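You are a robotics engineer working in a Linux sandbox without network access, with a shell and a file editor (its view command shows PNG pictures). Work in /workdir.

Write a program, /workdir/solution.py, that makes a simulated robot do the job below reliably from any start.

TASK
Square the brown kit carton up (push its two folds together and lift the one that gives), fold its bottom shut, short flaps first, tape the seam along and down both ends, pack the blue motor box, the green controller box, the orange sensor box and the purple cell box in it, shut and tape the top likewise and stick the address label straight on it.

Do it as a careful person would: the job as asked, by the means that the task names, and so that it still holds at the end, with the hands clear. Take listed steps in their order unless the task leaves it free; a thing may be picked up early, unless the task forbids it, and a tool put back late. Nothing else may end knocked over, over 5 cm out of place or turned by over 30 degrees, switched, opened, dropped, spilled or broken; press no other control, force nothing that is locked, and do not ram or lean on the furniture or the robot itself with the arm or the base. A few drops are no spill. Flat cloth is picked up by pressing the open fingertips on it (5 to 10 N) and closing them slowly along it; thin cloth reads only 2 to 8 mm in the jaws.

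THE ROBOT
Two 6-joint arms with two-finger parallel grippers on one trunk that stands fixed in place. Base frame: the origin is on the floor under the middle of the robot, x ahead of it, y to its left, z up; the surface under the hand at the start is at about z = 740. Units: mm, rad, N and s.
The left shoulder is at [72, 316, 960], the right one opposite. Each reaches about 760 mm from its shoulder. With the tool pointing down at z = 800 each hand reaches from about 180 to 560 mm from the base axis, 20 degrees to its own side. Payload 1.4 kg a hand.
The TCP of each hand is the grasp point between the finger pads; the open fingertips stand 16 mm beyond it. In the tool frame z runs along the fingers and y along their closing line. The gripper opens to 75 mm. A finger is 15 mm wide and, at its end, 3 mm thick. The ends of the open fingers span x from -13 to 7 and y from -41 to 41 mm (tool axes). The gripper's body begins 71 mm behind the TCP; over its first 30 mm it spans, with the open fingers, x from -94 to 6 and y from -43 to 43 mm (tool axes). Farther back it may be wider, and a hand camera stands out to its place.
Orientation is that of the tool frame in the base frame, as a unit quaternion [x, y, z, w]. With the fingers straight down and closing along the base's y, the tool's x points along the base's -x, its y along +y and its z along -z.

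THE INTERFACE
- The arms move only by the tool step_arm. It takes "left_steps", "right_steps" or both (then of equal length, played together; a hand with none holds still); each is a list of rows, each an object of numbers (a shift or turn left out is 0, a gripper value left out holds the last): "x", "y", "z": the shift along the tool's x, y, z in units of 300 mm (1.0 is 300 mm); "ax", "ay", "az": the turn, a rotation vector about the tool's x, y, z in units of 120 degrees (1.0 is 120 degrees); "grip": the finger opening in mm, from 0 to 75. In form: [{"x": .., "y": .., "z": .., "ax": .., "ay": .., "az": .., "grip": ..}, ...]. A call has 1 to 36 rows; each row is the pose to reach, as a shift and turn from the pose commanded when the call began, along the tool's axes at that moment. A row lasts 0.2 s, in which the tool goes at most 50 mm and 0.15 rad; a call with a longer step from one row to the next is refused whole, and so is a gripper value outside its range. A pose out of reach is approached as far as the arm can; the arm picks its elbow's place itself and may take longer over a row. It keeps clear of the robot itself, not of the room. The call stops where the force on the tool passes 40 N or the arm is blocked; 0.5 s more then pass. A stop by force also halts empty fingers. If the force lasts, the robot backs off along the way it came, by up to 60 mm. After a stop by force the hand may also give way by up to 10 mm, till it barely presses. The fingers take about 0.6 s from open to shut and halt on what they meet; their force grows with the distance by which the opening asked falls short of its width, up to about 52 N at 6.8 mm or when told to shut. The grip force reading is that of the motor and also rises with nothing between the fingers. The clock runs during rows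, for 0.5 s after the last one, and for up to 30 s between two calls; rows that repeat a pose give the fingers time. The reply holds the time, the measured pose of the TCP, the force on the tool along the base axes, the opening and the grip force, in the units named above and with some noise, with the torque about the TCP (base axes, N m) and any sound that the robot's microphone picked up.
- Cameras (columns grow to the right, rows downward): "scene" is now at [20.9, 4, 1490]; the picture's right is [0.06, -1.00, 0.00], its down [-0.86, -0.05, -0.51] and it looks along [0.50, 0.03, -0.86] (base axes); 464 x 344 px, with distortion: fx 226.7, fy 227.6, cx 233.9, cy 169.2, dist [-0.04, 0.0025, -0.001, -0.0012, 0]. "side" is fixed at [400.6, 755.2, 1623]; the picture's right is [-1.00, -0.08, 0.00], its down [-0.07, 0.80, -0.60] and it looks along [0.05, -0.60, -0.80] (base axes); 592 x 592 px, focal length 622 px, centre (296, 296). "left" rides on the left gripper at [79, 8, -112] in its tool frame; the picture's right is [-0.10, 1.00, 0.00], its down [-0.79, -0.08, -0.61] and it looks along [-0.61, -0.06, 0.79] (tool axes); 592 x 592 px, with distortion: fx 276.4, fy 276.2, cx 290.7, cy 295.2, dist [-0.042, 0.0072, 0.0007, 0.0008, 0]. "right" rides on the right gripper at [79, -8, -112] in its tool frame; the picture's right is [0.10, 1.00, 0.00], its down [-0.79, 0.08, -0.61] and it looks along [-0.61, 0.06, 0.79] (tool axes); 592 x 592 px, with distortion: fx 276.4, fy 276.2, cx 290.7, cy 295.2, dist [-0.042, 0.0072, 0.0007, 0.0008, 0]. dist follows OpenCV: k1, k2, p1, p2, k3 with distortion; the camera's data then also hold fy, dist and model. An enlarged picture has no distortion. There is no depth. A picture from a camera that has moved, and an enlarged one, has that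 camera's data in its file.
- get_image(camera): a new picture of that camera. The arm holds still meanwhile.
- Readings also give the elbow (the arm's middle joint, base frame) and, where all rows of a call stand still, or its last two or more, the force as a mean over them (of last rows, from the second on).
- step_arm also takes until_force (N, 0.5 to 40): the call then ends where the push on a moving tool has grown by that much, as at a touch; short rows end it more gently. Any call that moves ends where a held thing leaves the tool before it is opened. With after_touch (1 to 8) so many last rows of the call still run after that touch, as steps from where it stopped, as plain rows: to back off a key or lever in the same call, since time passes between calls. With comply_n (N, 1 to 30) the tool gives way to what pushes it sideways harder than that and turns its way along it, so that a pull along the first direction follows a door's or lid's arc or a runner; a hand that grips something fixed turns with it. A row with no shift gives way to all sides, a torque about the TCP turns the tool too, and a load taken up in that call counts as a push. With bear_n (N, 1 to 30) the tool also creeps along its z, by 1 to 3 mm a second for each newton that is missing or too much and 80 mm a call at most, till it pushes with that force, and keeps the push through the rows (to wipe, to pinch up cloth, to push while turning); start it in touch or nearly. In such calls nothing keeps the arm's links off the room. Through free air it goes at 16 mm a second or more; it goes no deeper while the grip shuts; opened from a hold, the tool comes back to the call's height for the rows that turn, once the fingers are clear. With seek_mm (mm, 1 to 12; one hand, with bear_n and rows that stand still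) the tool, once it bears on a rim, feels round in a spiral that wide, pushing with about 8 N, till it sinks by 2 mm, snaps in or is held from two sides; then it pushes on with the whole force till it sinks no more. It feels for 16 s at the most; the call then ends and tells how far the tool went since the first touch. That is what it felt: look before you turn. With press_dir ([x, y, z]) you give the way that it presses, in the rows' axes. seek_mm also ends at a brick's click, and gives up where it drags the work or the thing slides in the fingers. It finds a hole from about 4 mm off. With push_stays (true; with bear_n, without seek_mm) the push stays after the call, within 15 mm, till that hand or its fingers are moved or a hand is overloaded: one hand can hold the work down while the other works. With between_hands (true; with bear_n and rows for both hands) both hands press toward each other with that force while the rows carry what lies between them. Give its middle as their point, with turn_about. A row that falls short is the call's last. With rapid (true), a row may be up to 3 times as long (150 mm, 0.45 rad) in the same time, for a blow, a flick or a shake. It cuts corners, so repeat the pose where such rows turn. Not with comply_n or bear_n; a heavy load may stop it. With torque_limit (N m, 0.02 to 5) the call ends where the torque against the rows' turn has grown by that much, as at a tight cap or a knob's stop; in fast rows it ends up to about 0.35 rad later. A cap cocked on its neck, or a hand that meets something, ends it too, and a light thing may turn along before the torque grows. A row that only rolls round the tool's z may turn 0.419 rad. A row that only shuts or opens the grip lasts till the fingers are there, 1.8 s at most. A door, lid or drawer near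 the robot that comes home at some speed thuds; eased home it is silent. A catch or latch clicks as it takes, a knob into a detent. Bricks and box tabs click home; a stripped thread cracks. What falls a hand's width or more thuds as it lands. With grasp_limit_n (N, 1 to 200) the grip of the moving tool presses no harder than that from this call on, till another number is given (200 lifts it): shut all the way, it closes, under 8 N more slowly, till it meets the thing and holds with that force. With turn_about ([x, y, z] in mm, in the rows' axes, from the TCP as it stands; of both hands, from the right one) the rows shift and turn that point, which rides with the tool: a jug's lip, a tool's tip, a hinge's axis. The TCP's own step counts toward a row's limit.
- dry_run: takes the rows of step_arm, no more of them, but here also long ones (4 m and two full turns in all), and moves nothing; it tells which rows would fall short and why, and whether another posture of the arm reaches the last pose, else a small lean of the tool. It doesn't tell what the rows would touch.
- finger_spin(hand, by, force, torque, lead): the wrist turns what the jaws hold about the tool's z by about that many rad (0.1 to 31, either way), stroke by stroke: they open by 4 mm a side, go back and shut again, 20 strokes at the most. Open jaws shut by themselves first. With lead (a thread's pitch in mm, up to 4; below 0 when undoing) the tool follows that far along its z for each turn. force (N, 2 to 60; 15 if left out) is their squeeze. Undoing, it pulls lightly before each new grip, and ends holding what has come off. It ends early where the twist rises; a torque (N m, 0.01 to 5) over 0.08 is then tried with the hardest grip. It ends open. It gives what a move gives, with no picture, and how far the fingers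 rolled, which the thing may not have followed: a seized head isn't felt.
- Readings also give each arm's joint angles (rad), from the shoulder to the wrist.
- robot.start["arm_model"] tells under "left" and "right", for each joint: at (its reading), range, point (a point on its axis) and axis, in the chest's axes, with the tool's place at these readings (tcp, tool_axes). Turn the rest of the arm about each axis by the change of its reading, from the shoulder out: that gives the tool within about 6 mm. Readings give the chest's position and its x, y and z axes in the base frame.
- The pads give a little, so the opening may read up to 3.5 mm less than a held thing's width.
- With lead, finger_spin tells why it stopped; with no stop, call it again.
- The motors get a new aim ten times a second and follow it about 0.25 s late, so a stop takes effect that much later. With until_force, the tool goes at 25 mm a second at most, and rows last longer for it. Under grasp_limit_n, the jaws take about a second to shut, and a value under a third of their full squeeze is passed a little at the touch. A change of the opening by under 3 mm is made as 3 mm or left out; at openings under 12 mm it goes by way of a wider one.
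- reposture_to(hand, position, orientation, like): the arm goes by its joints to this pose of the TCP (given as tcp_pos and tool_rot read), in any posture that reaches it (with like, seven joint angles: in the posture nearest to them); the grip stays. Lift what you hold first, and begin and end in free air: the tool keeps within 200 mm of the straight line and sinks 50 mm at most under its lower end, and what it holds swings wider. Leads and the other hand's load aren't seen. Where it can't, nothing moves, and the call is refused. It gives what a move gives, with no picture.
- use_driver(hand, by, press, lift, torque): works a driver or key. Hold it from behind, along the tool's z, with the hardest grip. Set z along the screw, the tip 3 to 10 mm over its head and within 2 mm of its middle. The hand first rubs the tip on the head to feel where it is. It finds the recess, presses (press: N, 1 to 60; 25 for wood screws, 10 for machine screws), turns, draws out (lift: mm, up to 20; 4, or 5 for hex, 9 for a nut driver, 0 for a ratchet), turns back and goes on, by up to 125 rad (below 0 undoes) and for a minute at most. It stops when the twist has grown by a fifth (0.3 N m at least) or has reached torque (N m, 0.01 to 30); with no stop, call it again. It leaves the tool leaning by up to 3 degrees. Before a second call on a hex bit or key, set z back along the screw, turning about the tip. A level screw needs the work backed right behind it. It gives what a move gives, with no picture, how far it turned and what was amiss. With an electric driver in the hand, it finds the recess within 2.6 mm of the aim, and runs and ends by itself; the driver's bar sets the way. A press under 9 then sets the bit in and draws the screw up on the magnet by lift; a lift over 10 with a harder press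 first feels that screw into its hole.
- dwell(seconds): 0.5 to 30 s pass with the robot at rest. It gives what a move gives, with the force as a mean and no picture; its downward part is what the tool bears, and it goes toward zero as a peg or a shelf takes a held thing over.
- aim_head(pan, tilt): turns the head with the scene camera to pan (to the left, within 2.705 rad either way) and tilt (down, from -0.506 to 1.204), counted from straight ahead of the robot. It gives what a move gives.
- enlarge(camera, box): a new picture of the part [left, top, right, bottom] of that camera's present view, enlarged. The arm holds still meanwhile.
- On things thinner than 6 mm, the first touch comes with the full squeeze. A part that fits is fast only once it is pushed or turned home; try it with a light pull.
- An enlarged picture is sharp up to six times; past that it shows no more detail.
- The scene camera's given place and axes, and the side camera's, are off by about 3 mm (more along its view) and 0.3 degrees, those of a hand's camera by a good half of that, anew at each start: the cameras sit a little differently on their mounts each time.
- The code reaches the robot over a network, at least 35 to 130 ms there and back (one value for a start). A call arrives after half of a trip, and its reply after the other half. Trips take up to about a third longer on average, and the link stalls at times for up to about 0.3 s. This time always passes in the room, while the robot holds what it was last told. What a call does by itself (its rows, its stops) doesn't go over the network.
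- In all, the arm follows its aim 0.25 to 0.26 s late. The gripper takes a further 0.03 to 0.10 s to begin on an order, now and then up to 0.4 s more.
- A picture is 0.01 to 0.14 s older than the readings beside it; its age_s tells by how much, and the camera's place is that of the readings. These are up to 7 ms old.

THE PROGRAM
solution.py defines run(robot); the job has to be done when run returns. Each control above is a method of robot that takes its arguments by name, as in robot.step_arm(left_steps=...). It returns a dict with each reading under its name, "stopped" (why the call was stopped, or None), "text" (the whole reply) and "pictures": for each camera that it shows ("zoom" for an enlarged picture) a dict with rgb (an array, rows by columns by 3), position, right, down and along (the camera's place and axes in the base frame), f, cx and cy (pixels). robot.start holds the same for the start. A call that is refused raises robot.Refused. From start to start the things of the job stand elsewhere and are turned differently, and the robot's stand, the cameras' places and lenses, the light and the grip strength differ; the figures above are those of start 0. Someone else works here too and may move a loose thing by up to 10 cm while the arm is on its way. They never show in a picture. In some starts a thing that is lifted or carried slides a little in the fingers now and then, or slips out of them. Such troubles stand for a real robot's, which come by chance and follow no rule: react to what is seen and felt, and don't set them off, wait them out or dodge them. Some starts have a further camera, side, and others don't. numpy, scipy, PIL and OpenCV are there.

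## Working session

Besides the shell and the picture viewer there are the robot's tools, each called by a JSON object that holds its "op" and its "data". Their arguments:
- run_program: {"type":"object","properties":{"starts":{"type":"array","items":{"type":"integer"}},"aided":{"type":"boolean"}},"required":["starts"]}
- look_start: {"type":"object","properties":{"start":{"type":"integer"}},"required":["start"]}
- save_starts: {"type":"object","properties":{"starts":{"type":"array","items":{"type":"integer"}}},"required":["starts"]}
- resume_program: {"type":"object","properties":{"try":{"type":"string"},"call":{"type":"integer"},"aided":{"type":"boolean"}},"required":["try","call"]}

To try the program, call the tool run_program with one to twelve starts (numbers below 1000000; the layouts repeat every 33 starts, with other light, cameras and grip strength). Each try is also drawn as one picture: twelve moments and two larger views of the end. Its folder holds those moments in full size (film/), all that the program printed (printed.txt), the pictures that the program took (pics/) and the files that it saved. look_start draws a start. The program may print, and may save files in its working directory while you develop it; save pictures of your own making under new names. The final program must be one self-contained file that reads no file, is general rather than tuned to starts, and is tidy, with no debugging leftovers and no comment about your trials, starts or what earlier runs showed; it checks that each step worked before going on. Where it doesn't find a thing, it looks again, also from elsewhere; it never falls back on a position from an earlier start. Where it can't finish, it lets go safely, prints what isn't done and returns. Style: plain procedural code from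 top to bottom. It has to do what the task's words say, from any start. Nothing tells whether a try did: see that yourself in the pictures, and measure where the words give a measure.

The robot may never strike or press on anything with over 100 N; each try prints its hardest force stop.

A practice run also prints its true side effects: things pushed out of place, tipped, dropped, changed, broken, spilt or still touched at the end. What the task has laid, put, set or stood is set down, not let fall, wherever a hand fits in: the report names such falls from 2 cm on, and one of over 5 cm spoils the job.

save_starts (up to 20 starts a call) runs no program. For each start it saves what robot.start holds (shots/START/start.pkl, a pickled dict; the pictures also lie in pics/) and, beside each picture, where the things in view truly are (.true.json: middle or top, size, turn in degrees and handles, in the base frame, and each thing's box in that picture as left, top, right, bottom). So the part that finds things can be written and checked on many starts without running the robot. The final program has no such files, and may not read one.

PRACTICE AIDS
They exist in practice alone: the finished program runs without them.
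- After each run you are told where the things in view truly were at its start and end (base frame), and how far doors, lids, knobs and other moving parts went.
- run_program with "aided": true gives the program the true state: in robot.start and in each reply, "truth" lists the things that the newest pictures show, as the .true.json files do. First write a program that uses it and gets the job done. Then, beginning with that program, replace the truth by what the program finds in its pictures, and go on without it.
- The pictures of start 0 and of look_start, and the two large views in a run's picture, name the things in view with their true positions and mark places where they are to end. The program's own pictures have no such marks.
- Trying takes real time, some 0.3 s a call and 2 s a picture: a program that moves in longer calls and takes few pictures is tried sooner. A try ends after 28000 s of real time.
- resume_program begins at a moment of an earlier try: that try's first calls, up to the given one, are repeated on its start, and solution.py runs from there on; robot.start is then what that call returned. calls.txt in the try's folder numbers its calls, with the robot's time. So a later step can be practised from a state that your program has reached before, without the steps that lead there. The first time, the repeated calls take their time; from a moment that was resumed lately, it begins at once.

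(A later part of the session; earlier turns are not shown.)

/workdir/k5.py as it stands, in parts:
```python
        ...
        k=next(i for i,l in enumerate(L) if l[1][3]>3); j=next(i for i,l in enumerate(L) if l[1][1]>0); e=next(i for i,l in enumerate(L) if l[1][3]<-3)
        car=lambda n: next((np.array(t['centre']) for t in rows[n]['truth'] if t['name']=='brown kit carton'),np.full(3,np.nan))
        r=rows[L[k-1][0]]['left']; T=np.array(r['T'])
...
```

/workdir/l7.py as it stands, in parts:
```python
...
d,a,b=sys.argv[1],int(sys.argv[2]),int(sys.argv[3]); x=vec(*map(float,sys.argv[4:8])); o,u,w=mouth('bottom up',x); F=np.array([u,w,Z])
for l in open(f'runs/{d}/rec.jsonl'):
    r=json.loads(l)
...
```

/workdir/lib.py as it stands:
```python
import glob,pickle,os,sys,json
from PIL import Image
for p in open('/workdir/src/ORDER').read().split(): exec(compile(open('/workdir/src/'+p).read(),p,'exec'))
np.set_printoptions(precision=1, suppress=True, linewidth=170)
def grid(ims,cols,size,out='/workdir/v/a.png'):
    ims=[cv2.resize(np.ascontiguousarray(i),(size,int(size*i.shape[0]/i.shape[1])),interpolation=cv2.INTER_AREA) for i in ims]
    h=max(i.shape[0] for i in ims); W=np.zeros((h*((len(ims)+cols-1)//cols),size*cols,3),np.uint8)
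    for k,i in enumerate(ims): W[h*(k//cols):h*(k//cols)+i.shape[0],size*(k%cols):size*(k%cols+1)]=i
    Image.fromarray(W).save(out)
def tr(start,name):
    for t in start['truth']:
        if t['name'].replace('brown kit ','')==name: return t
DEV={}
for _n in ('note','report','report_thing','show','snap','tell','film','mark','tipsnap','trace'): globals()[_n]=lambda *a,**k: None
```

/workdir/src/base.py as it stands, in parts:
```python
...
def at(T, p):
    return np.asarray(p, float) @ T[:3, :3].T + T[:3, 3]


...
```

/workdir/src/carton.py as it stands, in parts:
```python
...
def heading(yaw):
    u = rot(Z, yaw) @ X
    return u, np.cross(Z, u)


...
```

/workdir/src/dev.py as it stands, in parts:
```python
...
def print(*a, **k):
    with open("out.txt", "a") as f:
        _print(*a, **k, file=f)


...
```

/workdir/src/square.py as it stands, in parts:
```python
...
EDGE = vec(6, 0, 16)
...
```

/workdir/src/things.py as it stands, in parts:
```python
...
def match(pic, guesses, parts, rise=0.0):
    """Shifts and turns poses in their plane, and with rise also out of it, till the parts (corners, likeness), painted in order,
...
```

```bash
cd /workdir; grep -E "I have to stop|packed, taped" runs/094_*/out.txt | cut -c1-150; awk '/mark short-1/{f=1} f' runs/094_start287/out.txt | grep -vE "^\[[0-9]+\] [0-9]+ [0-9.]+ \{" | cut -c1-230 | head -90
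```

```text
runs/094_start277/out.txt:The carton is packed, taped and labelled.
runs/094_start279/out.txt:The carton is packed, taped and labelled.
runs/094_start280/out.txt:The carton is packed, taped and labelled.
runs/094_start283/out.txt:The carton is packed, taped and labelled.
runs/094_start285/out.txt:The carton is packed, taped and labelled.
runs/094_start287/out.txt:I have to stop: the flaps don't stay shut. Not done: fold and tape its bottom; stand it upright; pack the four boxes; fold a
runs/094_start288/out.txt:I have to stop: the flaps don't stay shut. Not done: fold and tape its top; put the tape gun back; stick the label on.
runs/094_start289/out.txt:The carton is packed, taped and labelled.
runs/094_start290/out.txt:The carton is packed, taped and labelled.
runs/094_start293/out.txt:I have to stop: I can't find the carton. Not done: fold and tape its bottom; stand it upright; pack the four boxes; fold and
runs/094_start294/out.txt:The carton is packed, taped and labelled.
runs/094_start295/out.txt:The carton is packed, taped and labelled.
== mark short-1 call 124 t 184.2
bring [429.3  -4.9 -89.9  89.2] [430.    0.  -22.   89.2] 25.0
slide [429.3  -4.9 -89.9  89.2] [430.    0.  -22.   89.2] left [-1, -1, 40] 25.0
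[126] stayed [0.  0.3 0.  0. ] 0.80 was [0.1 0.2 0.  0. ] 0.81
[128] pinched l tip [351.   44.8 961.1] off [-1.5  2.4 -0.6] roff [ 0.2  0.2 -0. ] F [-0.3  0.2 -0.7] w 2.9 m 0.71 
[129] slid l tip [356.6 -53.5 964.2] off [-0.7 -0.1  2.5] roff [-0.3 -0.1 -0.3] F [-1.7  5.  -0.4] w 2.9 m 0.78 
[133] SEEN bottom up [429.5  -6.6 -21.6  88.2] share 0.86 
[135] stayed [ 0.  -0.5 -0.6 -0.1] 0.87 was [ 0.1 -0.4 -0.5 -0.1] 0.88
[145] both l tip [373.6 -13.4 929.5] off [ 51.6 -52.7 106.8] roff [-17.9 -19.1  -6.1] F [-1.6  0.2 19.8] w 0.0 m 0.69 
[145] both r tip [458.9 -44.4 927.8] off [46.7 33.8 70.4] roff [  9.8 -14.    2.2] F [-1.6 -0.4 11. ] w 70.3 m 1.01 
tip -50.997993209659676 -24.097227461557324 3.060024548049796
== mark long-1 call 146 t 223.2
[149] SEEN gun [ 273.3 -616.9   49.6] ([268.0, -618.0, 769.0], 49.0, 0)
[152] at gun r tip [ 250.6 -667.8  749.4] off [-3.7  2.4  4.5] roff [0.2 0.  0.4] F [-2.1  5.2  1.5] w 50.4 m 0.47 
[153] gripped r tip [ 252.1 -670.1  749.4] off [-2.2  0.2  4.5] roff [-0.  -0.2 -0.2] F [-1.2  2.6  2.1] w 21.8 m 0.47 
in hand [ 0.8  3.9 -2.4] 0.9916084935575876
in hand [ 0.8  4.2 -3. ] 0.9856068427798348
in hand [ 1.7  6.6 -5. ] 0.988819630383145
in hand [ 1.6  6.8 -4.8] 0.9895844296399203
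[161] [-139.5  -58.     3.     0.     0. ] at [-137.7    2.   -61.2] lean 2 roll 0 trim [0. 0. 0.] F [-2.3 -1.7 -3.2] L [50.9 25.5  2.2] apart 166 []
[162] [-125.5  -58.     3.     6.     0. ] at [-122.9   -1.4  -56.3] lean 2 roll -0 trim [ 0.  -0.1  0.2] F [-8.3 -1.  -3.3] L [35.2 18.4  3.6] apart 143 []
[163] [-125.5  -18.     3.     6.     0.8] at [-112.1    3.8  -24.7] lean -0 roll 1 trim [ 0.  -0.1  0.2] F [-3.6  0.7 -7.2] L [35.3 18.3  3.5] apart 130 []
[164] [-139.5  -58.     3.     0.     0. ] at [-142.6   -3.2  -54.8] lean 3 roll -1 trim [ 0.  -0.2  0.8] F [-6.4 -3.1 -3.1] L [48.6 23.8  2.5] apart 166 []
[165] [-125.5  -58.     3.     7.     0. ] at [-111.9   -0.7  -55.2] lean 1 roll -0 trim [0.  0.1 0.7] F [-6.  -0.9 -3.1] L [38.8 20.3  3.8] apart 137 []
[166] [-125.5  -18.     3.     7.     0.8] at [-90.    5.6 -25.7] lean -3 roll 1 trim [0.  0.1 0.7] F [ 0.4  3.8 -8. ] L [31.3 16.3  4. ] apart 106 []
[167] [-139.5  -58.     3.     0.     0. ] at [-145.2   -4.6  -51.4] lean 4 roll -1 trim [ 0.  -0.2  1.2] F [-7.7 -4.2 -2.2] L [45.3 23.8  2.4] apart 166 []
[168] [-139.5  -58.     3.     0.     0. ] at [-141.5   -0.8  -55.1] lean 3 roll -0 trim [0.  0.  0.7] F [ 5.   2.6 -6.8] L [45.3 23.7  2.4] apart 165 []
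[169] [-125.5  -58.     3.     8.     0. ] at [-91.5   3.2 -61.2] lean -3 roll 1 trim [ 0.  -0.1  0.4] F [-8.8 -2.2 -2.2] L [35.2 19.   3.7] apart 116 []
[170] [-125.5  -18.     3.     8.     0.8] at [-90.7   5.4 -23.1] lean -3 roll 1 trim [ 0.  -0.1  0.4] F [-7.4 -0.2 -6.2] L [35.  19.   3.7] apart 110 []
[171] [-155.5  -20.     3.     0.     0. ] at [-156.5   -6.9  -10.2] lean 4 roll -1 trim [ 0.  -0.7  0.6] F [ 4.1  1.7 -6.3] L [43.6 23.6  2.6] apart 181 []
in hand [ 3.8  7.2 -4.1] 0.9777529218407597
[179] laid r tip [ 251.4 -670.2  749.5] off [ 1.9 -2.3  9.6] roff [ 0.  -1.8 -0.1] F [ 0.2 -5.5 -0.8] w 21.8 m 0.50 
[184] SEEN bottom up [398.5  24.7 -25.5  87.4] share 0.81 
[186] stayed [-0.2 -0.1 -0.3 -0. ] 0.79 was [ 0.  -0.1 -0.3 -0. ] 0.78
trim {'left': np.float64(-5.1786586276422995), 'right': np.float64(-16.0)}
[194] both l tip [395.7  60.1 959.8] off [-0.5 -1.4  3.2] roff [-0.8  0.6 -0.3] F [2.3 1.1 1.2] w 0.0 m 0.58 
[194] both r tip [369.4 -12.7 954. ] off [ 0.5 -1.9  1.1] roff [-0.2 -0.4  0. ] F [ 1.  -1.1  0.7] w 69.8 m 0.93 
tip -20.09631798934866 35.23538022650565 34.36128191757382
[198] SEEN bottom up [398.5  22.6 -25.6  86.6] share 0.77 
bring [398.5  22.6 -25.6  86.6] [430.   20.  -22.   86.6] 25.0
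slide [398.5  22.6 -25.6  86.6] [430.   20.  -22.   86.6] left [-1, -1, 40] 25.0
[200] stayed [ 1.9  0.9 -0.   0. ] 0.96 was [ 2.2  1.  -0.1  0. ] 0.96
[203] pinched l tip [321.5 -26.3 957.9] off [-2.3 -1.4 -0.9] roff [-0.2  0.1 -0.2] F [ 0.  -0.4  0.9] w 0.0 m 0.96 
[207] SEEN bottom up [397.7  23.1 -25.8  85.8] share 0.79 
slide [397.7  23.1 -25.8  85.8] [430.   20.  -22.   86.6] left [-1, -1, 40] 25.0
[209] stayed [1.7 0.9 0.1 0. ] 0.96 was [1.6 1.  0.1 0. ] 1.00
[212] pinched l tip [321.9 -25.3 959. ] off [0.4 0.6 1.1] roff [-0.3 -0.   0.2] F [1.  0.4 0. ] w 0.0 m 0.96 
[216] SEEN bottom up [397.4  23.3 -25.8  85.4] share 0.77 
slide [397.4  23.3 -25.8  85.4] [430.   20.  -22.   86.6] left [-1, -1, 40] 25.0
[218] stayed [1.6 0.8 0.  0. ] 0.90 was [1.6 0.9 0.2 0. ] 0.93
[221] pinched l tip [321.8 -25.9 958.4] off [0.5 0.3 0.1] roff [-0.4 -0.1  0.1] F [ 0.7  0.1 -0.1] w 0.0 m 0.96 
[225] SEEN bottom up [397.3  23.3 -25.8  85.3] share 0.77 
slide [397.3  23.3 -25.8  85.3] [430.   20.  -22.   86.6] left [-1, -1, 40] 25.0
[227] stayed [1.2 0.9 0.1 0. ] 0.92 was [1.3 0.9 0.1 0. ] 0.92
[229] pinched l tip [321.  -26.  961.5] off [-0.2 -0.9 -0.2] roff [-0.4  0.  -0.1] F [-1.1  0.   0.2] w 0.0 m 0.95 
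[233] SEEN bottom up [397.4  23.4 -25.8  85.2] share 0.77 
slide [397.4  23.4 -25.8  85.2] [430.   20.  -22.   86.6] left [-1, -1, 40] 25.0
[235] stayed [1.  1.  0.1 0. ] 0.89 was [1.2 0.9 0.1 0. ] 0.89
[238] pinched l tip [320.8 -24.1 957.6] off [0.9 1.4 0.3] roff [-0.   0.1  0. ] F [-1.3 -0.2 -0.1] w 0.0 m 0.96 
[242] SEEN bottom up [397.3  23.4 -25.9  85.1] share 0.77 
slide [397.3  23.4 -25.9  85.1] [430.   20.  -22.   86.6] left [-1, -1, 40] 25.0
[244] stayed [1.1 1.1 0.2 0. ] 0.89 was [1.2 1.  0.2 0. ] 0.89
[246] pinched l tip [320.4 -24.9 961.6] off [-0.7  0.1 -0. ] roff [-0.4  0.3  0.1] F [-0.5  2.7 -0.4] w 0.0 m 0.95 
[250] SEEN bottom up [397.3  23.4 -25.9  85.1] share 0.78 
slide [397.3  23.4 -25.9  85.1] [430.   20.  -22.   86.6] left [-1, -1, 40] 25.0
[252] stayed [1.2 1.  0.2 0. ] 0.89 was [1.2 1.  0.2 0. ] 0.89
[255] pinched l tip [320.7 -23.8 958.3] off [-1.8  0.3  0.2] roff [-0.1  0.1 -0.1] F [-0.1  0.7 -1.3] w 0.0 m 0.96 
[259] SEEN bottom up [397.3  23.4 -25.8  85.1] share 0.77 
slide [397.3  23.4 -25.8  85.1] [430.   20.  -22.   86.6] left [-1, -1, 40] 25.0
[261] stayed [1.1 0.9 0.1 0. ] 0.89 was [1.4 0.9 0.2 0. ] 0.89
[265] pinched l tip [321.  -23.9 960.9] off [-0.3 -0.8 -0.2] roff [-0.   0.2  0.2] F [ 0.5 -0.4 -0.9] w 0.0 m 0.95 
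[269] SEEN bottom up [397.2  23.5 -25.9  85.1] share 0.79 
[271] stayed [-0.4 -0.1 -0.  -0. ] 0.75 was [-0.3  0.1 -0.1 -0. ] 0.75
trim {'left': np.float64(-5.0121668054979756), 'right': np.float64(-16.0)}
trim {'left': np.float64(-4.348955596195074), 'right': np.float64(-16.0)}
trim {'left': np.float64(-4.174352477966901), 'right': np.float64(-16.0)}
[282] both l tip [393.2  58.5 959.7] off [-1.7 -1.2  2.3] roff [-1.   0.6 -0.5] F [0.3 0.5 2. ] w 0.0 m 0.58 
[282] both r tip [366.  -12.9 952.3] off [-1.4 -1.  -0.7] roff [ 0.1 -0.4 -0. ] F [-1.  -2.3 -0.8] w 69.8 m 0.92 
tip -21.245074131505866 34.23575472475837 34.20547308276525
[286] SEEN bottom up [398.3  21.8 -25.8  85.1] share 0.78 
bring [398.3  21.8 -25.8  85.1] [430.   20.  -22.   85.1] 25.0
slide [398.3  21.8 -25.8  85.1] [430.   20.  -22.   85.1] left [-1, -1, 40] 25.0
[288] stayed [1.6 1.  0.1 0. ] 0.93 was [1.6 1.  0.2 0. ] 0.92
[290] pinched l tip [321.3 -26.2 959.4] off [-0.9  0.4 -2.3] roff [-0.2  0.4 -0.2] F [-0.1  0.8 -0.8] w 0.0 m 0.95 
[294] SEEN bottom up [398.4  21.7 -25.8  85.1] share 0.78 
slide [398.4  21.7 -25.8  85.1] [430.   20.  -22.   85.1] left [-1, -1, 40] 25.0
[296] stayed [1.6 1.2 0.2 0. ] 0.89 was [1.5 1.2 0.3 0. ] 0.88
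[299] pinched l tip [322.3 -26.1 957.5] off [-0.4  1.1 -0. ] roff [-0.3  0.1 -0.1] F [ 0.4 -0.1 -0.3] w 0.0 m 0.96 
[303] SEEN bottom up [398.2  21.7 -25.8  85.1] share 0.79 
slide [398.2  21.7 -25.8  85.1] [430.   20.  -22.   85.1] left [-1, -1, 40] 25.0
```

```bash
cd /workdir; sed -n '/^\[135\] stayed/,/^\[145\] both l/p;/^\[186\] stayed/,/^\[194\] both l/p' runs/094_start287/out.txt | cut -c1-200; echo ======293;  awk '/mark short-1/{f=1} f' runs/094_start293/out.txt | cut -c1-210 | head -80
```

```text
[135] stayed [ 0.  -0.5 -0.6 -0.1] 0.87 was [ 0.1 -0.4 -0.5 -0.1] 0.88
[137] 6 7.4 {'l': ([-2.0, 1.0], 0.5), 'r': ([-0.0, 2.0], 0.5)} carton ([395.0, -78.0, 866.0], -21.0, 90) bbf=5.0 btf=1.0 bw=92.6 fbf=5.7 ftf=1.0 lbf=97.5 lw=87.4 rbf=94.0 rw=87.4
[138] 18 7.4 {'l': ([-5.0, -2.0], 0.5), 'r': ([-1.0, 1.0], 0.5)} carton ([395.0, -78.0, 866.0], -21.0, 90) bbf=19.0 btf=1.0 bw=92.6 fbf=18.1 ftf=1.0 lbf=97.5 lw=87.4 rbf=94.0 rw=87.4
[139] 30 6.9 {'l': ([-3.0, 1.0], 0.5), 'r': ([2.0, 6.0], 0.5)} carton ([395.0, -78.0, 866.0], -21.0, 90) bbf=29.0 btf=1.0 bw=92.6 fbf=26.1 ftf=1.0 lbf=97.5 lw=87.4 rbf=94.0 rw=87.4
[140] 43 7.0 {'l': ([-1.0, 1.0], 0.5), 'r': ([1.0, 6.0], 0.5)} carton ([395.0, -78.0, 866.0], -21.0, 90) bbf=42.3 bw=92.6 fbf=39.1 ftf=1.1 lbf=97.5 lw=87.4 rbf=94.0 rw=87.4
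[141] 58 7.3 {'l': ([-1.0, -0.0], 0.5), 'r': ([2.0, 4.0], 1.0)} carton ([395.0, -78.0, 866.0], -21.0, 90) bbf=61.5 btf=1.0 bw=92.6 fbf=56.4 lbf=97.5 lw=87.4 rbf=94.0 rw=87.4
[142] 74 7.9 {'l': ([-5.0, -1.0], 0.5), 'r': ([2.0, 1.0], 1.6)} carton ([395.0, -77.0, 866.0], -21.0, 90) bbf=86.3 btf=1.5 bw=92.6 fbf=76.0 lbf=97.5 lw=87.4 rbf=94.0 rw=87.4
[143] 90 7.9 {'l': ([8.0, -4.0], 0.1), 'r': ([6.0, -1.0], 2.2)} carton ([395.0, -77.0, 866.0], -21.0, 90) bbf=90.4 btf=1.5 bw=92.6 fbf=90.5 lbf=97.5 lw=87.4 rbf=94.0 rw=87.4
[145] both l tip [373.6 -13.4 929.5] off [ 51.6 -52.7 106.8] roff [-17.9 -19.1  -6.1] F [-1.6  0.2 19.8] w 0.0 m 0.69 
[186] stayed [-0.2 -0.1 -0.3 -0. ] 0.79 was [ 0.  -0.1 -0.3 -0. ] 0.78
[188] 6 7.4 {'l': ([-10.0, -2.0], 0.5), 'r': ([-8.0, -7.0], 0.5)} carton ([360.0, -41.0, 866.0], -26.0, 90) bbf=49.9 btf=2.0 bw=92.6 fbf=53.4 lbf=97.5 lw=87.4 rbf=94.0 rw=87.4
[189] 18 7.4 {'l': ([-26.0, -7.0], 0.5), 'r': ([-16.0, -16.0], 0.5)} carton ([360.0, -41.0, 866.0], -26.0, 90) bbf=49.9 btf=2.0 bw=92.6 fbf=53.4 lbf=97.5 lw=87.4 rbf=94.0 rw=87.4
trim {'left': np.float64(-5.1786586276422995), 'right': np.float64(-16.0)}
[191] 6 7.4 {'l': ([-11.0, 4.0], 0.5), 'r': ([-8.0, 5.0], 0.5)} carton ([360.0, -41.0, 866.0], -26.0, 90) bbf=49.9 btf=2.0 bw=92.6 fbf=53.4 lbf=97.5 lw=87.4 rbf=94.0 rw=87.4
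[192] 18 7.4 {'l': ([-27.0, -1.0], 0.5), 'r': ([-13.0, -5.0], 0.5)} carton ([360.0, -41.0, 866.0], -26.0, 90) bbf=49.9 btf=2.0 bw=92.6 fbf=53.4 lbf=97.5 lw=87.4 rbf=94.0 rw=87.4
[193] 30 6.9 {'l': ([-23.0, -2.0], 0.5), 'r': ([-8.0, 5.0], 0.5)} carton ([359.0, -42.0, 866.0], -26.0, 90) bbf=50.9 btf=1.3 bw=92.6 fbf=53.4 lbf=97.5 lw=87.4 rbf=94.0 rw=87.4
[194] 43 3.0 {'l': ([-9.0, -1.0], 0.5), 'r': ([-2.0, 14.0], 0.5)} carton ([361.0, -43.0, 866.0], -26.0, 90) bbf=52.3 btf=1.2 bw=92.6 fbf=53.4 lbf=97.5 lw=87.4 rbf=94.0 rw=87.4
[194] both l tip [395.7  60.1 959.8] off [-0.5 -1.4  3.2] roff [-0.8  0.6 -0.3] F [2.3 1.1 1.2] w 0.0 m 0.58 
======293
== mark short-1 call 142 t 204.8
bring [449.6  -4.4 -89.5  89. ] [430.   0. -22.  89.] 25.0
slide [449.6  -4.4 -89.5  89. ] [430.   0. -22.  89.] left [-1, -1, 40] 25.0
[144] stayed [ 0.3  0.7 -0.2  0.2] 0.81 was [ 0.2  0.7 -0.2  0.1] 0.83
[146] pinched l tip [371.9  40.9 960.8] off [-0.5 -1.4 -0.9] roff [-0.  -0.3 -0.2] F [ 0.7 -0.2  0.6] w 2.9 m 0.62 
[147] slid l tip [356.7 -52.8 962.1] off [-0.6  0.6  0.5] roff [-0.2 -0.1 -0.7] F [1.2 0.1 0.3] w 2.9 m 0.76 
[151] SEEN bottom up [426.3  -3.  -22.1  88. ] share 0.82 
[153] stayed [-0.4 -0.2 -0.3 -0.1] 0.83 was [-0.2 -0.2 -0.3 -0.1] 0.82
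[155] 6 7.4 {'l': ([-2.0, -0.0], 0.5), 'r': ([1.0, 3.0], 0.5)} carton ([395.0, -74.0, 866.0], -21.0, 90) bbf=6.2 btf=1.0 bw=92.6 fbf=6.2 lbf=94.0 lw=87.4 rbf=94.6 rw=87.4
[156] 18 7.4 {'l': ([-9.0, -5.0], 0.5), 'r': ([-0.0, 2.0], 0.5)} carton ([395.0, -74.0, 866.0], -22.0, 90) bbf=23.2 btf=1.0 bw=92.6 fbf=19.1 lbf=94.0 lw=87.4 rbf=94.6 rw=87.4
trim {'left': np.float64(-3.2381063809064097), 'right': np.float64(-0.27678780957348437)}
[158] 6 7.4 {'l': ([-6.0, 3.0], 0.5), 'r': ([-3.0, -5.0], 0.5)} carton ([395.0, -73.0, 866.0], -21.0, 90) bbf=10.8 btf=1.1 bw=92.6 fbf=9.3 lbf=94.0 lw=87.4 rbf=94.6 rw=87.4
[159] 18 7.4 {'l': ([-7.0, -2.0], 0.5), 'r': ([-2.0, -9.0], 0.5)} carton ([395.0, -73.0, 866.0], -21.0, 90) bbf=23.5 btf=1.1 bw=92.6 fbf=20.1 lbf=94.0 lw=87.4 rbf=94.6 rw=87.4
trim {'left': np.float64(-3.1701386147401243), 'right': np.float64(-6.793844872499141)}
[161] 6 7.4 {'l': ([-7.0, 2.0], 0.5), 'r': ([-2.0, 3.0], 0.5)} carton ([394.0, -73.0, 866.0], -22.0, 90) bbf=11.2 btf=1.0 bw=92.6 fbf=9.0 lbf=93.9 lw=87.4 rbf=94.6 rw=87.4
[162] 18 7.4 {'l': ([-8.0, 1.0], 0.5), 'r': ([-3.0, 2.0], 0.5)} carton ([394.0, -73.0, 866.0], -22.0, 90) bbf=23.5 btf=1.0 bw=92.6 fbf=20.5 lbf=93.9 lw=87.4 rbf=94.6 rw=87.4
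[163] 30 6.9 {'l': ([-3.0, 2.0], 0.5), 'r': ([0.0, 5.0], 0.5)} carton ([394.0, -73.0, 866.0], -22.0, 90) bbf=31.1 btf=1.0 bw=92.6 fbf=29.3 lbf=93.9 lw=87.4 rbf=94.6 rw=87.4
[164] 43 6.5 {'l': ([2.0, 1.0], 0.5), 'r': ([2.0, 6.0], 0.5)} carton ([394.0, -74.0, 866.0], -22.0, 90) bbf=40.1 bw=92.6 fbf=40.3 ftf=1.1 lbf=93.9 lw=87.4 rbf=94.6 rw=87.4
[165] 58 7.3 {'l': ([1.0, 1.0], 0.6), 'r': ([4.0, 5.0], 1.0)} carton ([394.0, -73.0, 866.0], -22.0, 90) bbf=59.8 bw=92.6 fbf=55.7 ftf=1.0 lbf=93.9 lw=87.4 rbf=94.6 rw=87.4
[166] 74 8.9 {'l': ([-7.0, -1.0], 0.7), 'r': ([1.0, 3.0], 2.3)} carton ([394.0, -73.0, 866.0], -22.0, 90) bbf=88.5 btf=1.1 bw=92.6 fbf=79.4 lbf=93.9 lw=87.4 rbf=94.6 rw=87.4
[167] 90 8.7 {'l': ([8.0, -1.0], 0.4), 'r': ([8.0, -0.0], 3.0)} carton ([394.0, -73.0, 866.0], -22.0, 90) bbf=90.4 btf=1.1 bw=92.6 fbf=90.4 lbf=93.9 lw=87.4 rbf=94.6 rw=87.4
[169] both l tip [379.   -8.2 929.6] off [ 54.9 -51.5 109.3] roff [-17.9 -20.8  -6.9] F [-0.4 -1.4 19. ] w 0.0 m 0.70 
[169] both r tip [452.7 -40.2 929.5] off [56.5 40.9 80.8] roff [ 12.  -16.8   2.8] F [-1.8  0.4 13.4] w 70.2 m 1.04 
tip -42.96930931781037 -19.807569168697388 3.0937514875240595
== mark long-1 call 170 t 248.6
[173] SEEN gun [ 381.7 -476.1   72.2] ([386.0, -478.0, 769.0], 72.0, 0)
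[175] at gun r tip [ 381.3 -533.2  748.9] off [ 0.7 -0.   1.9] roff [ 0.1 -0.2 -0.1] F [ 0.1 -0.1  0.2] w 50.0 m 0.70 
[176] gripped r tip [ 381.4 -533.7  748.8] off [ 0.8 -0.5  1.8] roff [-0.3 -0.2 -0.2] F [ 2.1 -0.7  1.5] w 22.0 m 0.70 
in hand [-0.7 -1.2  0.6] 0.9870468032482442
in hand [-0.5 -1.8 -0. ] 0.9889628120077136
in hand [-0.2  0.  -4.6] 0.9855575955901945
in hand [-0.3  0.2 -3.6] 0.9842581876712693
[184] [-139.5  -58.     3.     0.     0. ] at [-144.4    1.2  -58.3] lean 3 roll -0 trim [0. 0. 0.] F [-6.6 -3.1 -2.3] L [40.7 20.8  2.5] apart 167 []
STOPPED stopped in row 7 (left hand): the arm was blocked (hand on something outside); the commanded pose is now the measured one
[188] [-125.5  -58.     3.     6.     0. ] at [-106.2    7.5  -71.2] lean -2 roll 2 trim [ 0.  -0.2 -0.1] F [-0.2  2.3 -5.5] L [21.3 11.3  4.4] apart 119 []
[189] [-125.5  -18.     3.     6.     0.8] at [-106.     4.9  -25.8] lean -1 roll 1 trim [ 0.  -0.2 -0.1] F [-4.1  0.5 -6.4] L [21.2 11.2  4.4] apart 111 []
STOPPED stopped in row 5 (left hand): the arm was blocked (hand on something outside); the commanded pose is now the measured one
[193] [-139.5  -58.     3.     0.     0. ] at [-144.9   -2.3  -57.4] lean 4 roll -0 trim [ 0.  -0.4  0.5] F [-5.  -3.3 -3.2] L [36.7 17.   2.5] apart 163 []
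[194] [-125.5  -58.     3.     7.     0. ] at [-96.5  -0.6 -58.2] lean -1 roll 0 trim [0.  0.  0.6] F [-6.1 -1.6 -4.5] L [20.9 13.6  4.6] apart 106 []
[195] [-125.5  -18.     3.     7.     0.8] at [-96.    1.  -23.4] lean -2 roll 1 trim [0.  0.  0.6] F [-4.3 -0.2 -5.5] L [20.5 13.1  4.4] apart 102 []
STOPPED stopped in row 5 (left hand): the arm was blocked (hand on something outside); the commanded pose is now the measured one
[199] [-139.5  -58.     3.     0.     0. ] at [-147.5   -1.6  -54.3] lean 4 roll -1 trim [0.  0.4 1.2] F [-0.4 -0.3 -4.8] L [35.7 19.1  3.2] apart 166 []
[200] [-125.5  -58.     3.     8.     0. ] at [-86.9   3.5 -56.5] lean -3 roll 1 trim [0.  0.3 0.9] F [-11.6  -3.1  -3.1] L [19.  11.9  4.3] apart 95 []
[201] [-125.5  -18.     3.     8.     0.8] at [-86.6   3.2 -22.6] lean -4 roll 1 trim [0.  0.3 0.9] F [-9.7 -2.5 -4. ] L [19.  11.9  4.3] apart 91 []
STOPPED stopped in row 5 (left hand): the arm was blocked (hand on something outside); the commanded pose is now the measured one
[205] [-155.5  -20.     3.     0.     0. ] at [-162.3   -3.4  -14.2] lean 5 roll -1 trim [0.  0.1 1.2] F [ 2.6  0.3 -6.3] L [28.2 13.8  2.7] apart 172 []
in hand [-0.2 -0.5 -4. ] 0.9822703850642557
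[213] laid r tip [ 382.2 -534.1  750.3] off [ 4.6 -0.9  5. ] roff [-0.1 -0.5 -0.1] F [ 0.  -0.1 -2.8] w 22.0 m 0.72 
[217] SEEN bottom up [401.9 158.2  -6.7  88.5] share 0.40 TRUE bottom away [433.2 204.9  -5.7  87.4] rms 0.5 err [-31.4 -46.7  -1.    1.1]
[220] SEEN bottom up [401.1 158.5  -6.6  88.2] share 0.53 TRUE bottom away [433.2 204.9  -5.7  87.4] rms 0.5 err [-32.1 -46.4  -1.    0.8]
[223] SEEN bottom up [395.3 158.9  -8.2  88.1] share 0.40 TRUE bottom away [433.2 204.9  -5.7  87.4] rms 0.5 err [-37.9 -46.1  -2.6   0.7]
I have to stop: I can't find the carton. Not done: fold and tape its bottom; stand it upright; pack the four boxes; fold and tape its top; put the tape gun back; stick the label on.
Traceback (most recent call last):
  File "solution.py", line 2236, in work
    step(); mark(f'step{k}')
    ~~~~^^
  File "solution.py", line 2225, in <lambda>
    ("fold and tape its bottom", lambda: shut(BOTTOM)),
                                         ~~~~^^^^^^^^
  File "solution.py", line 1958, in shut
    if seal(end):
       ~~~~^^^^^
  File "solution.py", line 1947, in seal
    find_carton(folds=[folded(LONG_FLAPS, end, 45)])
    ~~~~~~~~~~~^^^^^^^^^^^^^^^^^^^^^^^^^^^^^^^^^^^^^
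  File "solution.py", line 900, in find_carton
    raise Trouble("I can't find the carton")
<run_path>.Trouble: I can't find the carton
```

```bash
cd /workdir; cat > m1.py <<'EOF'
import glob,re,sys,numpy as np
def arr(s): return np.array([float(x) for x in s.split()])
for d in sorted(sum([glob.glob(f'runs/{r}_*') for r in sys.argv[1:]],[])):
    L=open(d+'/out.txt').read().split('\n'); rows=[];tag=''
    for l in L:
        if l.startswith('== mark long'): tag='b' if 'long-1' in l else 't'; rows=[]; st=0
        if l.startswith('STOPPED'): st+=1
        if ' both l tip' in l: FL=arr(re.search(r'F \[(.*?)\]',l)[1]); off=arr(re.search(r'off \[(.*?)\]',l)[1])
        m=re.match(r"\[(\d+)\] \[(.*?)\] at \[(.*?)\].*F \[(.*?)\] L \[(.*?)\] apart \d+ (.*)",l)
        if m and tag:
            rows.append((arr(m[2]),arr(m[3]),arr(m[4]),arr(m[5]),m[6]))
            if rows[-1][0][1]==-18:
                a=[r for r in rows if r[0][0]<-130][-1]; b=rows[-2] if rows[-2][0][1]<-30 else rows[-3]; c=rows[-1]
                print(d[5:8],d[-3:],tag,'st',st,'wall %5.1f %5.1f'%(b[1][0]+125.5,c[1][0]+125.5),'F %5.1f %5.1f'%(b[2][0],c[2][0]),'L0',a[3][:2],'dL',(b[3]-a[3])[:2].round(),'FL',FL.round(),'off',off.round(),'rip' in c[4]); tag=''
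EOF
python3 m1.py 091 093 094
```

```text
091 198 b st 0 wall   1.2   2.2 F -10.5  -2.1 L0 [54.  23.8] dL [-1. -0.] FL [-1. -1. 20.] off [ 53. -50. 103.] True
091 198 t st 0 wall  -2.5  -1.3 F  -3.8  -7.9 L0 [53.  26.9] dL [-1. -1.] FL [ 0. -0. 20.] off [ 56. -57. 103.] False
091 204 b st 0 wall  -1.0  -1.1 F -11.4  -6.2 L0 [62.4 27.6] dL [ 0. -1.] FL [-0.  2. 22.] off [ 46. -45.  94.] True
091 204 t st 0 wall  -2.1  -2.1 F -10.6  -4.4 L0 [68.8 32.6] dL [-1. -2.] FL [-0.  2. 23.] off [ 51. -55.  95.] True
091 209 b st 0 wall   2.2  13.9 F  -5.6  -2.7 L0 [51.2 24.2] dL [-6. -3.] FL [-1. -1. 18.] off [ 50. -48. 106.] False
091 212 b st 0 wall  13.0  13.4 F  -8.6  -4.4 L0 [46.7 20.1] dL [-13.  -6.] FL [-1. -1. 19.] off [ 54. -50. 106.] True
091 212 t st 0 wall  -1.2  -0.3 F  -8.1  -1.3 L0 [47.  20.2] dL [-11.  -5.] FL [-1. -1. 20.] off [ 59. -56. 103.] True
091 215 b st 0 wall  -1.0   0.0 F  -7.9  -3.4 L0 [49.9 21.2] dL [-12.  -4.] FL [-2. -0. 19.] off [ 49. -48. 101.] True
091 215 t st 0 wall  -1.2  -1.0 F  -4.5  -6.1 L0 [46.9 21.1] dL [-11.  -4.] FL [-1. -1. 21.] off [ 60. -56. 102.] True
091 216 b st 0 wall   2.5   8.5 F -11.0  -1.9 L0 [50.9 23.4] dL [-10.  -5.] FL [-0. -0. 20.] off [ 52. -51. 108.] True
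091 216 t st 0 wall  -2.3  -0.8 F -10.0  -3.1 L0 [47.9 23.7] dL [-10.  -5.] FL [-1.  0. 19.] off [ 59. -58. 105.] True
091 220 b st 0 wall   3.2  15.0 F  -8.4  -2.8 L0 [49.6 23.6] dL [-12.  -5.] FL [-2. -1. 21.] off [ 53. -49. 106.] True
091 220 t st 0 wall   1.8   2.3 F  -5.0  -5.5 L0 [47.5 23.5] dL [-12.  -5.] FL [-2. -0. 20.] off [ 59. -51.  98.] True
091 225 b st 0 wall   2.1  18.1 F  -2.0  -4.9 L0 [48.4 23.8] dL [-10.  -5.] FL [-0. -1. 19.] off [ 54. -49. 109.] True
091 225 t st 0 wall  -0.2   0.7 F -10.1  -6.9 L0 [48.8 24.4] dL [-3. -0.] FL [-1.  0. 22.] off [ 58. -55. 102.] True
091 226 b st 0 wall   3.4   4.7 F  -6.9  -9.0 L0 [40.2 22.4] dL [-13.  -7.] FL [ 1. -1. 19.] off [ 53. -51. 109.] True
091 226 t st 0 wall  -0.9  -0.1 F  -7.4  -7.5 L0 [34.9 20.1] dL [-14.  -7.] FL [-1. -0. 20.] off [ 60. -52.  98.] True
091 230 b st 0 wall  -2.0  -0.3 F  -7.5  -7.1 L0 [50.  24.6] dL [-3. -2.] FL [-0. -2. 19.] off [ 52. -55. 104.] True
091 230 t st 0 wall  -2.0  -0.9 F  -5.2  -6.3 L0 [46.4 25.5] dL [-3. -0.] FL [-1.  1. 20.] off [ 61. -60. 100.] True
093 232 b st 0 wall   1.3   2.9 F  -9.8  -4.9 L0 [49.  22.9] dL [-17.  -8.] FL [-0. -1. 20.] off [ 52. -51. 106.] True
093 232 t st 0 wall   1.1   1.2 F  -5.6  -5.6 L0 [43.9 24.3] dL [-18. -10.] FL [-0. -1. 21.] off [ 52. -44.  86.] True
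093 233 b st 0 wall   0.3   1.2 F -10.1 -10.5 L0 [54.  25.9] dL [-20.  -9.] FL [-2. -1. 20.] off [ 53. -51. 107.] True
093 233 t st 0 wall  -1.3  -0.6 F  -5.6  -9.0 L0 [48.9 24.1] dL [-16.  -9.] FL [ 0. -2. 20.] off [ 59. -52.  97.] True
093 234 b st 0 wall  -0.4  12.2 F  -6.8  -8.0 L0 [53.7 24.9] dL [-14.  -6.] FL [-0. -1. 19.] off [ 51. -51. 104.] False
093 234 b st 0 wall  -0.1   0.5 F  -8.8  -6.1 L0 [52.  22.7] dL [-14.  -5.] FL [-0. -2. 14.] off [ 26. -29.  68.] True
093 234 t st 0 wall   0.4   1.2 F  -9.4  -9.2 L0 [52.5 26.8] dL [-12.  -6.] FL [-2. -0. 22.] off [ 58. -55.  97.] True
093 235 b st 0 wall  -3.8  -2.0 F  -7.0  -1.5 L0 [46.8 22.9] dL [-15.  -7.] FL [-2. -1. 20.] off [ 50. -49. 102.] True
093 238 b st 0 wall  -1.6   0.1 F  -9.9  -4.0 L0 [70.6 29.5] dL [-0. -2.] FL [-2. -1. 19.] off [ 46. -46. 100.] True
093 238 t st 0 wall  -1.7  -0.9 F  -8.3  -5.5 L0 [69.7 29.9] dL [-2. -1.] FL [ 0. -0. 23.] off [ 53. -51.  95.] True
093 239 b st 0 wall   1.4  15.8 F  -5.7  -4.1 L0 [55.8 28.1] dL [-11.  -6.] FL [-1. -1. 20.] off [ 52. -50. 103.] True
093 239 t st 0 wall   1.7   2.0 F  -8.6  -5.7 L0 [55.3 27. ] dL [-15.  -9.] FL [ 1.  0. 16.] off [ 49. -50.  92.] True
093 240 b st 0 wall  20.6  20.6 F  -7.0  -4.4 L0 [47.5 24.1] dL [-20. -11.] FL [-2. -1. 15.] off [ 43. -47. 101.] False
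093 240 t st 1 wall  11.9  11.5 F  -5.7 -12.8 L0 [43.4 24. ] dL [-12.  -6.] FL [-1. -0. 16.] off [ 48. -48.  94.] True
093 243 b st 0 wall  -2.4  -0.6 F -13.5  -3.1 L0 [57.9 20.6] dL [ 0. -2.] FL [-0.  2. 19.] off [ 47. -44.  99.] True
093 243 t st 0 wall  -2.1  -1.0 F -10.4  -1.6 L0 [64.5 29.9] dL [-2. -3.] FL [ 0.  0. 24.] off [ 51. -53.  95.] True
094 277 b st 0 wall   6.3   7.2 F  -9.7  -9.6 L0 [50.4 27.9] dL [-18.  -9.] FL [ 0. -2. 19.] off [ 53. -52. 111.] True
094 277 t st 0 wall  -0.7   1.1 F  -8.0  -6.7 L0 [49.7 26.3] dL [-19.  -9.] FL [-1. -0. 22.] off [ 59. -57. 105.] True
094 279 b st 0 wall  -0.9  -0.5 F  -8.2  -2.1 L0 [53.  26.1] dL [-8. -3.] FL [-2.  1. 20.] off [ 50. -50. 105.] True
094 279 t st 0 wall  -1.5  -0.9 F -12.9  -6.4 L0 [50.7 26.4] dL [-14.  -8.] FL [-2. -1. 20.] off [ 59. -57. 103.] True
094 280 b st 0 wall  -3.2  -2.4 F  -2.5  -5.4 L0 [59.4 27.1] dL [-5. -2.] FL [-2. -0. 19.] off [ 49. -50. 103.] True
094 280 t st 0 wall  -4.6  -3.5 F  -7.4  -5.8 L0 [57.5 26.9] dL [-4. -1.] FL [-2. -0. 18.] off [ 48. -51.  95.] True
094 283 b st 0 wall  -1.9  -0.3 F -11.3  -3.1 L0 [62.2 27.8] dL [-2. -2.] FL [-3.  2. 21.] off [ 45. -50. 102.] True
094 283 t st 0 wall  -1.8  -1.1 F -10.6  -5.9 L0 [60.4 25.7] dL [-3. -1.] FL [-0.  2. 21.] off [ 52. -54.  99.] True
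094 285 b st 0 wall  -2.8  -2.4 F  -6.1  -5.1 L0 [49.6 17.8] dL [ 0. -2.] FL [-1.  3. 18.] off [ 47. -45. 103.] True
094 285 t st 0 wall  -2.1  -1.8 F  -3.5  -6.0 L0 [39.5 22.9] dL [-13.  -6.] FL [-1. -1. 20.] off [ 66. -59. 105.] True
094 287 b st 0 wall   2.6  13.4 F  -8.3  -3.6 L0 [50.9 25.5] dL [-16.  -7.] FL [-2.  0. 20.] off [ 52. -53. 107.] False
094 288 b st 0 wall  -3.5  10.9 F  -7.2  -5.2 L0 [57.1 24.5] dL [-10.  -5.] FL [-1.  0. 20.] off [ 50. -48. 103.] True
094 289 b st 0 wall  -3.2  -0.7 F -10.6  -6.4 L0 [56.3 24.9] dL [-7. -2.] FL [-0. -0. 20.] off [ 49. -49. 104.] True
094 289 t st 0 wall  -3.6  -3.8 F  -6.2  -5.8 L0 [57.6 25.4] dL [-6. -3.] FL [-1. -0. 22.] off [ 56. -52.  96.] True
094 290 b st 0 wall  -0.3   0.6 F  -8.0  -4.3 L0 [55.8 24.7] dL [-5. -1.] FL [-2.  1. 19.] off [ 48. -48. 103.] True
094 290 t st 0 wall   0.3   0.7 F  -6.1  -2.4 L0 [53.  26.6] dL [-5. -2.] FL [-2. -0. 21.] off [ 61. -55.  98.] True
094 293 b st 1 wall  19.3  19.5 F  -0.2  -4.1 L0 [40.7 20.8] dL [-19. -10.] FL [-0. -1. 19.] off [ 55. -52. 109.] False
094 294 b st 0 wall  16.0  16.0 F  -6.4  -4.3 L0 [48.4 23.1] dL [-23. -12.] FL [-0. -1. 20.] off [ 54. -50. 105.] True
094 294 t st 0 wall   0.9   1.5 F  -9.0  -5.9 L0 [43.8 22.4] dL [-13.  -5.] FL [-2.  0. 20.] off [ 63. -58. 105.] True
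094 295 b st 0 wall   2.6   8.0 F  -3.9  -4.3 L0 [60.  25.6] dL [-17.  -6.] FL [-1.  1. 19.] off [ 47. -50. 104.] True
094 295 t st 0 wall   1.6   2.2 F  -5.4  -6.2 L0 [52.7 25.6] dL [-5. -3.] FL [-2.  0. 21.] off [ 60. -53.  97.] True
```

```bash
cd /workdir; cat > m2.py <<'EOF'
from lib import *
import re
for name in sys.argv[1:]:
    d=glob.glob(f'runs/{name}')[0]; out=open(d+'/out.txt').read()
    n0=int(re.search(r'mark long-1 call (\d+)',out)[1]); yaw=float(re.findall(r'SEEN bottom up \[\s*\S+\s+\S+\s+(\S+)',out[:out.index('mark long-1')])[-1]); u,w=heading(yaw); B=np.column_stack([u,w,Z])
    print(name,yaw); k=0
    for l in open(d+'/rec.jsonl'):
        r=json.loads(l)
        if n0-2<=r['n']<=n0+21:
            c=[t for t in (r['truth'] or []) if t['name']=='brown kit carton']
            TL,TR=np.array(r['left']['T']),np.array(r['right']['T'])
            if r['n']>n0 and TR[2,3]<880 and TR[1,3]<-250: continue
            print(r['n'],'L',(at(TL,EDGE)-(430,0,0))@B,'FL',np.array(r['left']['F'])@B,'ML',np.array(r['left']['M'])@B*10,'FR',np.array(r['right']['F'])@B,c and ((np.array(c[0]['centre'])-(430,0,0))@B,c[0]['yaw'],c[0]['tilt']),(r['stop'] or '')[:30])
EOF
python3 m2.py 094_start287 094_start294 094_start283 094_start295
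```

```text
094_start287 -21.6
144 L [-45.5  18.5 922.1] FL [ 2.2 -0.3 13.6] ML [-1.   0.1  0. ] FR [-1.4 -1.1 12.2] (array([ -4.2, -84.5, 866. ]), -21.0, 90) 
145 L [-49.  -30.5 921.1] FL [-1.6 -0.4 19.8] ML [-1.4 -0.3  0.4] FR [-1.3 -1.  11. ] (array([ -3.8, -85.4, 866. ]), -21.0, 90) 
146 L [-48.3 -31.  921.8] FL [-1.3 -1.1 18.6] ML [-1.3 -0.2  1.2] FR [-2.5  0.5 -2. ] (array([ -3.8, -85.4, 866. ]), -21.0, 90) 
158 L [-48.7 -31.3 921.8] FL [-1.1 -0.1 19.8] ML [-1.4 -0.2  0.7] FR [-5.3 -1.3 -7.1] (array([ -3.8, -85.4, 866. ]), -21.0, 90) 
161 L [-48.9 -31.9 922.2] FL [ 0.9  0.  18.9] ML [-1.2 -0.4  0.5] FR [ 2.3  1.7 -3.2] (array([ -3.8, -85.4, 866. ]), -21.0, 90) 
162 L [-33.3 -24.8 923.6] FL [-1.3 -0.6 17. ] ML [-1.7  0.1 -0.3] FR [ 8.3  1.  -3.3] (array([ -4.2, -84.5, 866. ]), -21.0, 90) 
163 L [-33.3 -24.7 923.5] FL [-0.   0.3 17.1] ML [-2.1  0.1 -0.4] FR [ 3.6 -0.7 -7.2] (array([-12.5, -82.4, 866. ]), -20.0, 90) 
164 L [-46.6 -30.2 922.5] FL [ 0.6 -0.9 18.6] ML [-1.1 -1.   0.2] FR [ 6.4  3.1 -3.1] (array([-12.5, -82.4, 866. ]), -20.0, 90) 
165 L [-36.8 -26.6 923.8] FL [ 0.7 -1.3 16.6] ML [-2.1  0.2 -0.6] FR [ 6.   0.9 -3.1] (array([-12.9, -81.5, 866. ]), -20.0, 90) 
166 L [-29.4 -22.7 924. ] FL [-1.  -0.8 16.1] ML [-2.1  0.1 -0.4] FR [-0.4 -3.8 -8. ] (array([-33.3, -78.8, 866. ]), -20.0, 90) 
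167 L [-43.3 -30.2 922.4] FL [ 2.  -1.3 17.2] ML [-1.2 -1.3  0.2] FR [ 7.7  4.2 -2.2] (array([-33.3, -78.8, 866. ]), -20.0, 90) 
094_start294 -22.3
135 L [-42.3  22.2 922.6] FL [ 0.9  0.2 14.5] ML [-1.3 -1.1  0.3] FR [-1.2  0.4 13.2] (array([ -9.7, -81.8, 866. ]), -22.0, 90) 
136 L [-47.9 -23.4 919. ] FL [ 0.1 -0.7 19.9] ML [-0.6 -0.9  1.2] FR [-0.8 -0.3 10.9] (array([-10.1, -80.9, 866. ]), -22.0, 90) 
137 L [-46.8 -24.4 920.1] FL [ 0.1 -1.4 19.6] ML [-1.1 -1.1  1. ] FR [-0.5  0.6 -0.7] (array([-10.1, -80.9, 866. ]), -22.0, 90) 
148 L [-47.3 -25.  920.5] FL [-0.2 -1.2 19.1] ML [-1.  -1.2  1.2] FR [ 0.   0.  -3.1] (array([-10.1, -80.9, 866. ]), -22.0, 90) 
151 L [-48.1 -26.7 921.6] FL [-0.3 -0.6 18.5] ML [-1.  -1.4  0.4] FR [ 7.1  4.2 -2.3] (array([-10.1, -80.9, 866. ]), -22.0, 90) 
152 L [-24.9 -14.5 923.7] FL [-0.7 -1.6 15.4] ML [-1.7 -0.7 -0.4] FR [ 6.4 -0.2 -4.8] (array([-22.9, -78.6, 866. ]), -21.0, 90) 
153 L [-24.8 -14.5 923.7] FL [-0.5 -1.7 16.3] ML [-1.9 -0.8 -0.3] FR [ 4.3 -0.8 -6.5] (array([-22.9, -78.6, 866. ]), -21.0, 90) 
154 L [-39.8 -22.3 921.9] FL [ 0.7 -0.8 18.9] ML [-1.1 -2.1  0.3] FR [ 3.9  3.9 -1.4] (array([-22.9, -78.6, 866. ]), -21.0, 90) 
155 L [-39.8 -22.3 921.9] FL [ 0.6 -0.6 17.8] ML [-1.2 -2.   0.4] FR [ 0.1 -0.5 -5. ] (array([-22.9, -78.6, 866. ]), -21.0, 90) 
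156 L [-39.9 -22.3 921.8] FL [ 0.9 -0.2 18.5] ML [-1.7 -1.9  0.3] FR [3.4 0.9 7. ] (array([-22.9, -78.6, 866. ]), -21.0, 90) 
157 L [-40.  -22.3 921.8] FL [-0.  -0.7 18.1] ML [-1.3 -1.6  0.5] FR [3.5 0.9 6.4] (array([-22.9, -78.6, 866. ]), -21.0, 90) 
094_start283 -22.1
145 L [-54.1  18.4 920.4] FL [ 1.   0.4 15.2] ML [-1.4  0.3  0.3] FR [-1.8 -0.7 12.3] (array([  2.3, -80. , 866. ]), -21.0, 90) 
146 L [-62.6 -29.  917.8] FL [-3.3  0.3 21.4] ML [-1.2  0.2  0.7] FR [-1.6 -1.3 11.1] (array([  1.7, -81.3, 866. ]), -21.0, 90) 
147 L [-63.  -29.3 918.3] FL [-3.2 -0.4 20.2] ML [-1.2  0.1  0.2] FR [3.  1.1 1.5] (array([  1.7, -81.3, 866. ]), -21.0, 90) 
158 L [-63.1 -29.5 918.6] FL [-1.6  0.3 19.7] ML [-1.7  0.3  0.3] FR [ 0.4 -0.8 -5.4] (array([  1.7, -81.3, 866. ]), -21.0, 90) 
161 L [-64.  -31.1 920.5] FL [ 1.8 -0.1 20.9] ML [-2.4  0.2 -0.8] FR [ 7.   4.7 -2.9] (array([  1.7, -81.3, 866. ]), -21.0, 90) 
162 L [-61.9 -28.8 921.5] FL [-2.5 -1.  18.6] ML [-2.6  0.6 -1.3] FR [11.3  4.1 -1.9] (array([  1.7, -81.3, 866. ]), -21.0, 90) 
163 L [-61.8 -28.9 921.6] FL [-3.  -0.6 20.8] ML [-2.2  1.2 -0.9] FR [ 3.1 -3.7 -7.4] (array([  1.3, -80.4, 867. ]), -21.0, 90) 
164 L [-62.4 -30.6 920.3] FL [ 2.8  0.6 19.2] ML [-2.5  0.3 -1.2] FR [ 5.7  4.1 -1. ] (array([  1.3, -80.4, 866. ]), -21.0, 90) 
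165 L [-62.3 -30.4 920.3] FL [ 1.8 -0.5 20.4] ML [-2.2 -0.  -0.9] FR [ 4.   3.6 -1.2] (array([  1.3, -80.4, 866. ]), -21.0, 90) 
166 L [-62.3 -30.3 920.2] FL [ 1.8  1.1 18.1] ML [-3.  -0.1 -0.8] FR [3.4 0.9 7. ] (array([  1.3, -80.4, 866. ]), -21.0, 90) 
167 L [-62.4 -30.4 920.2] FL [ 1.6  0.4 19.4] ML [-2.5 -0.4 -0.7] FR [-2.9 -1.5  2.3] (array([  1.3, -80.4, 866. ]), -21.0, 90) 
168 L [-62.4 -30.4 920.2] FL [ 0.6 -0.2 19.4] ML [-2.6 -0.3 -0.2] FR [-0.7  0.8  4.3] (array([  1.3, -80.4, 866. ]), -21.0, 90) 
094_start295 -22.5
145 L [-54.1  23.4 920.1] FL [ 0.8 -0.7 13.6] ML [-1.5 -0.2  0.3] FR [-1.1 -0.8 12.1] (array([ -8.2, -77. , 866. ]), -22.0, 90) 
146 L [-62.7 -23.6 919.8] FL [-1.5  0.3 19.3] ML [-1.3 -1.1 -0.4] FR [-1.6 -0.7 13. ] (array([ -8.7, -78.3, 866. ]), -22.0, 90) 
147 L [-64.  -23.7 917.4] FL [-1.5 -0.5 19.9] ML [-1.1 -0.3  0.6] FR [ 0.3  0.7 -0.4] (array([ -8.7, -78.3, 866. ]), -22.0, 90) 
158 L [-64.1 -23.9 917.3] FL [-1.5 -1.  20.2] ML [-1.2 -0.5  0.2] FR [-0.3 -0.1 -5.3] (array([ -8.7, -78.3, 866. ]), -22.0, 90) 
161 L [-65.  -25.1 919.8] FL [ 0.3 -0.4 19.9] ML [-1.8 -1.   0.3] FR [ 5.7  4.1 -3.2] (array([ -8.7, -78.3, 866. ]), -22.0, 90) 
162 L [-48.3 -19.3 920.8] FL [ 0.1 -1.6 17. ] ML [-2.8  0.6 -1.5] FR [ 3.9 -1.3 -5.9] (array([ -7.8, -77.9, 866. ]), -22.0, 90) 
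163 L [-48.1 -19.4 921.2] FL [-0.6 -1.1 18.4] ML [-2.1  0.9 -0.8] FR [ 4.3 -0.2 -6. ] (array([-12.1, -75.4, 866. ]), -21.0, 90) 
164 L [-60.4 -23.6 919.6] FL [-0.6 -0.6 20.4] ML [-1.5 -0.9  0.6] FR [ 5.2  2.7 -1.1] (array([-12.1, -75.4, 866. ]), -21.0, 90) 
165 L [-60.4 -23.6 919.6] FL [ 1.  -0.9 19.4] ML [-1.3 -1.2  0. ] FR [ 1.   0.3 -4.2] (array([-12.1, -75.4, 866. ]), -21.0, 90) 
166 L [-60.4 -23.6 919.5] FL [ 0.2 -0.5 20.4] ML [-2.5 -1.  -0.2] FR [1.6 1.5 4. ] (array([-12.1, -75.4, 866. ]), -21.0, 90) 
167 L [-60.5 -23.6 919.5] FL [-0.2 -0.7 20.3] ML [-1.6 -1.1  0.3] FR [-2.4 -1.1  1.7] (array([-12.1, -75.4, 866. ]), -21.0, 90) 
168 L [-60.5 -23.6 919.5] FL [-0.2 -0.4 19.2] ML [-2.3 -2.   0.2] FR [1.9 2.  4.4] (array([-12.1, -75.4, 866. ]), -21.0, 90) 
```

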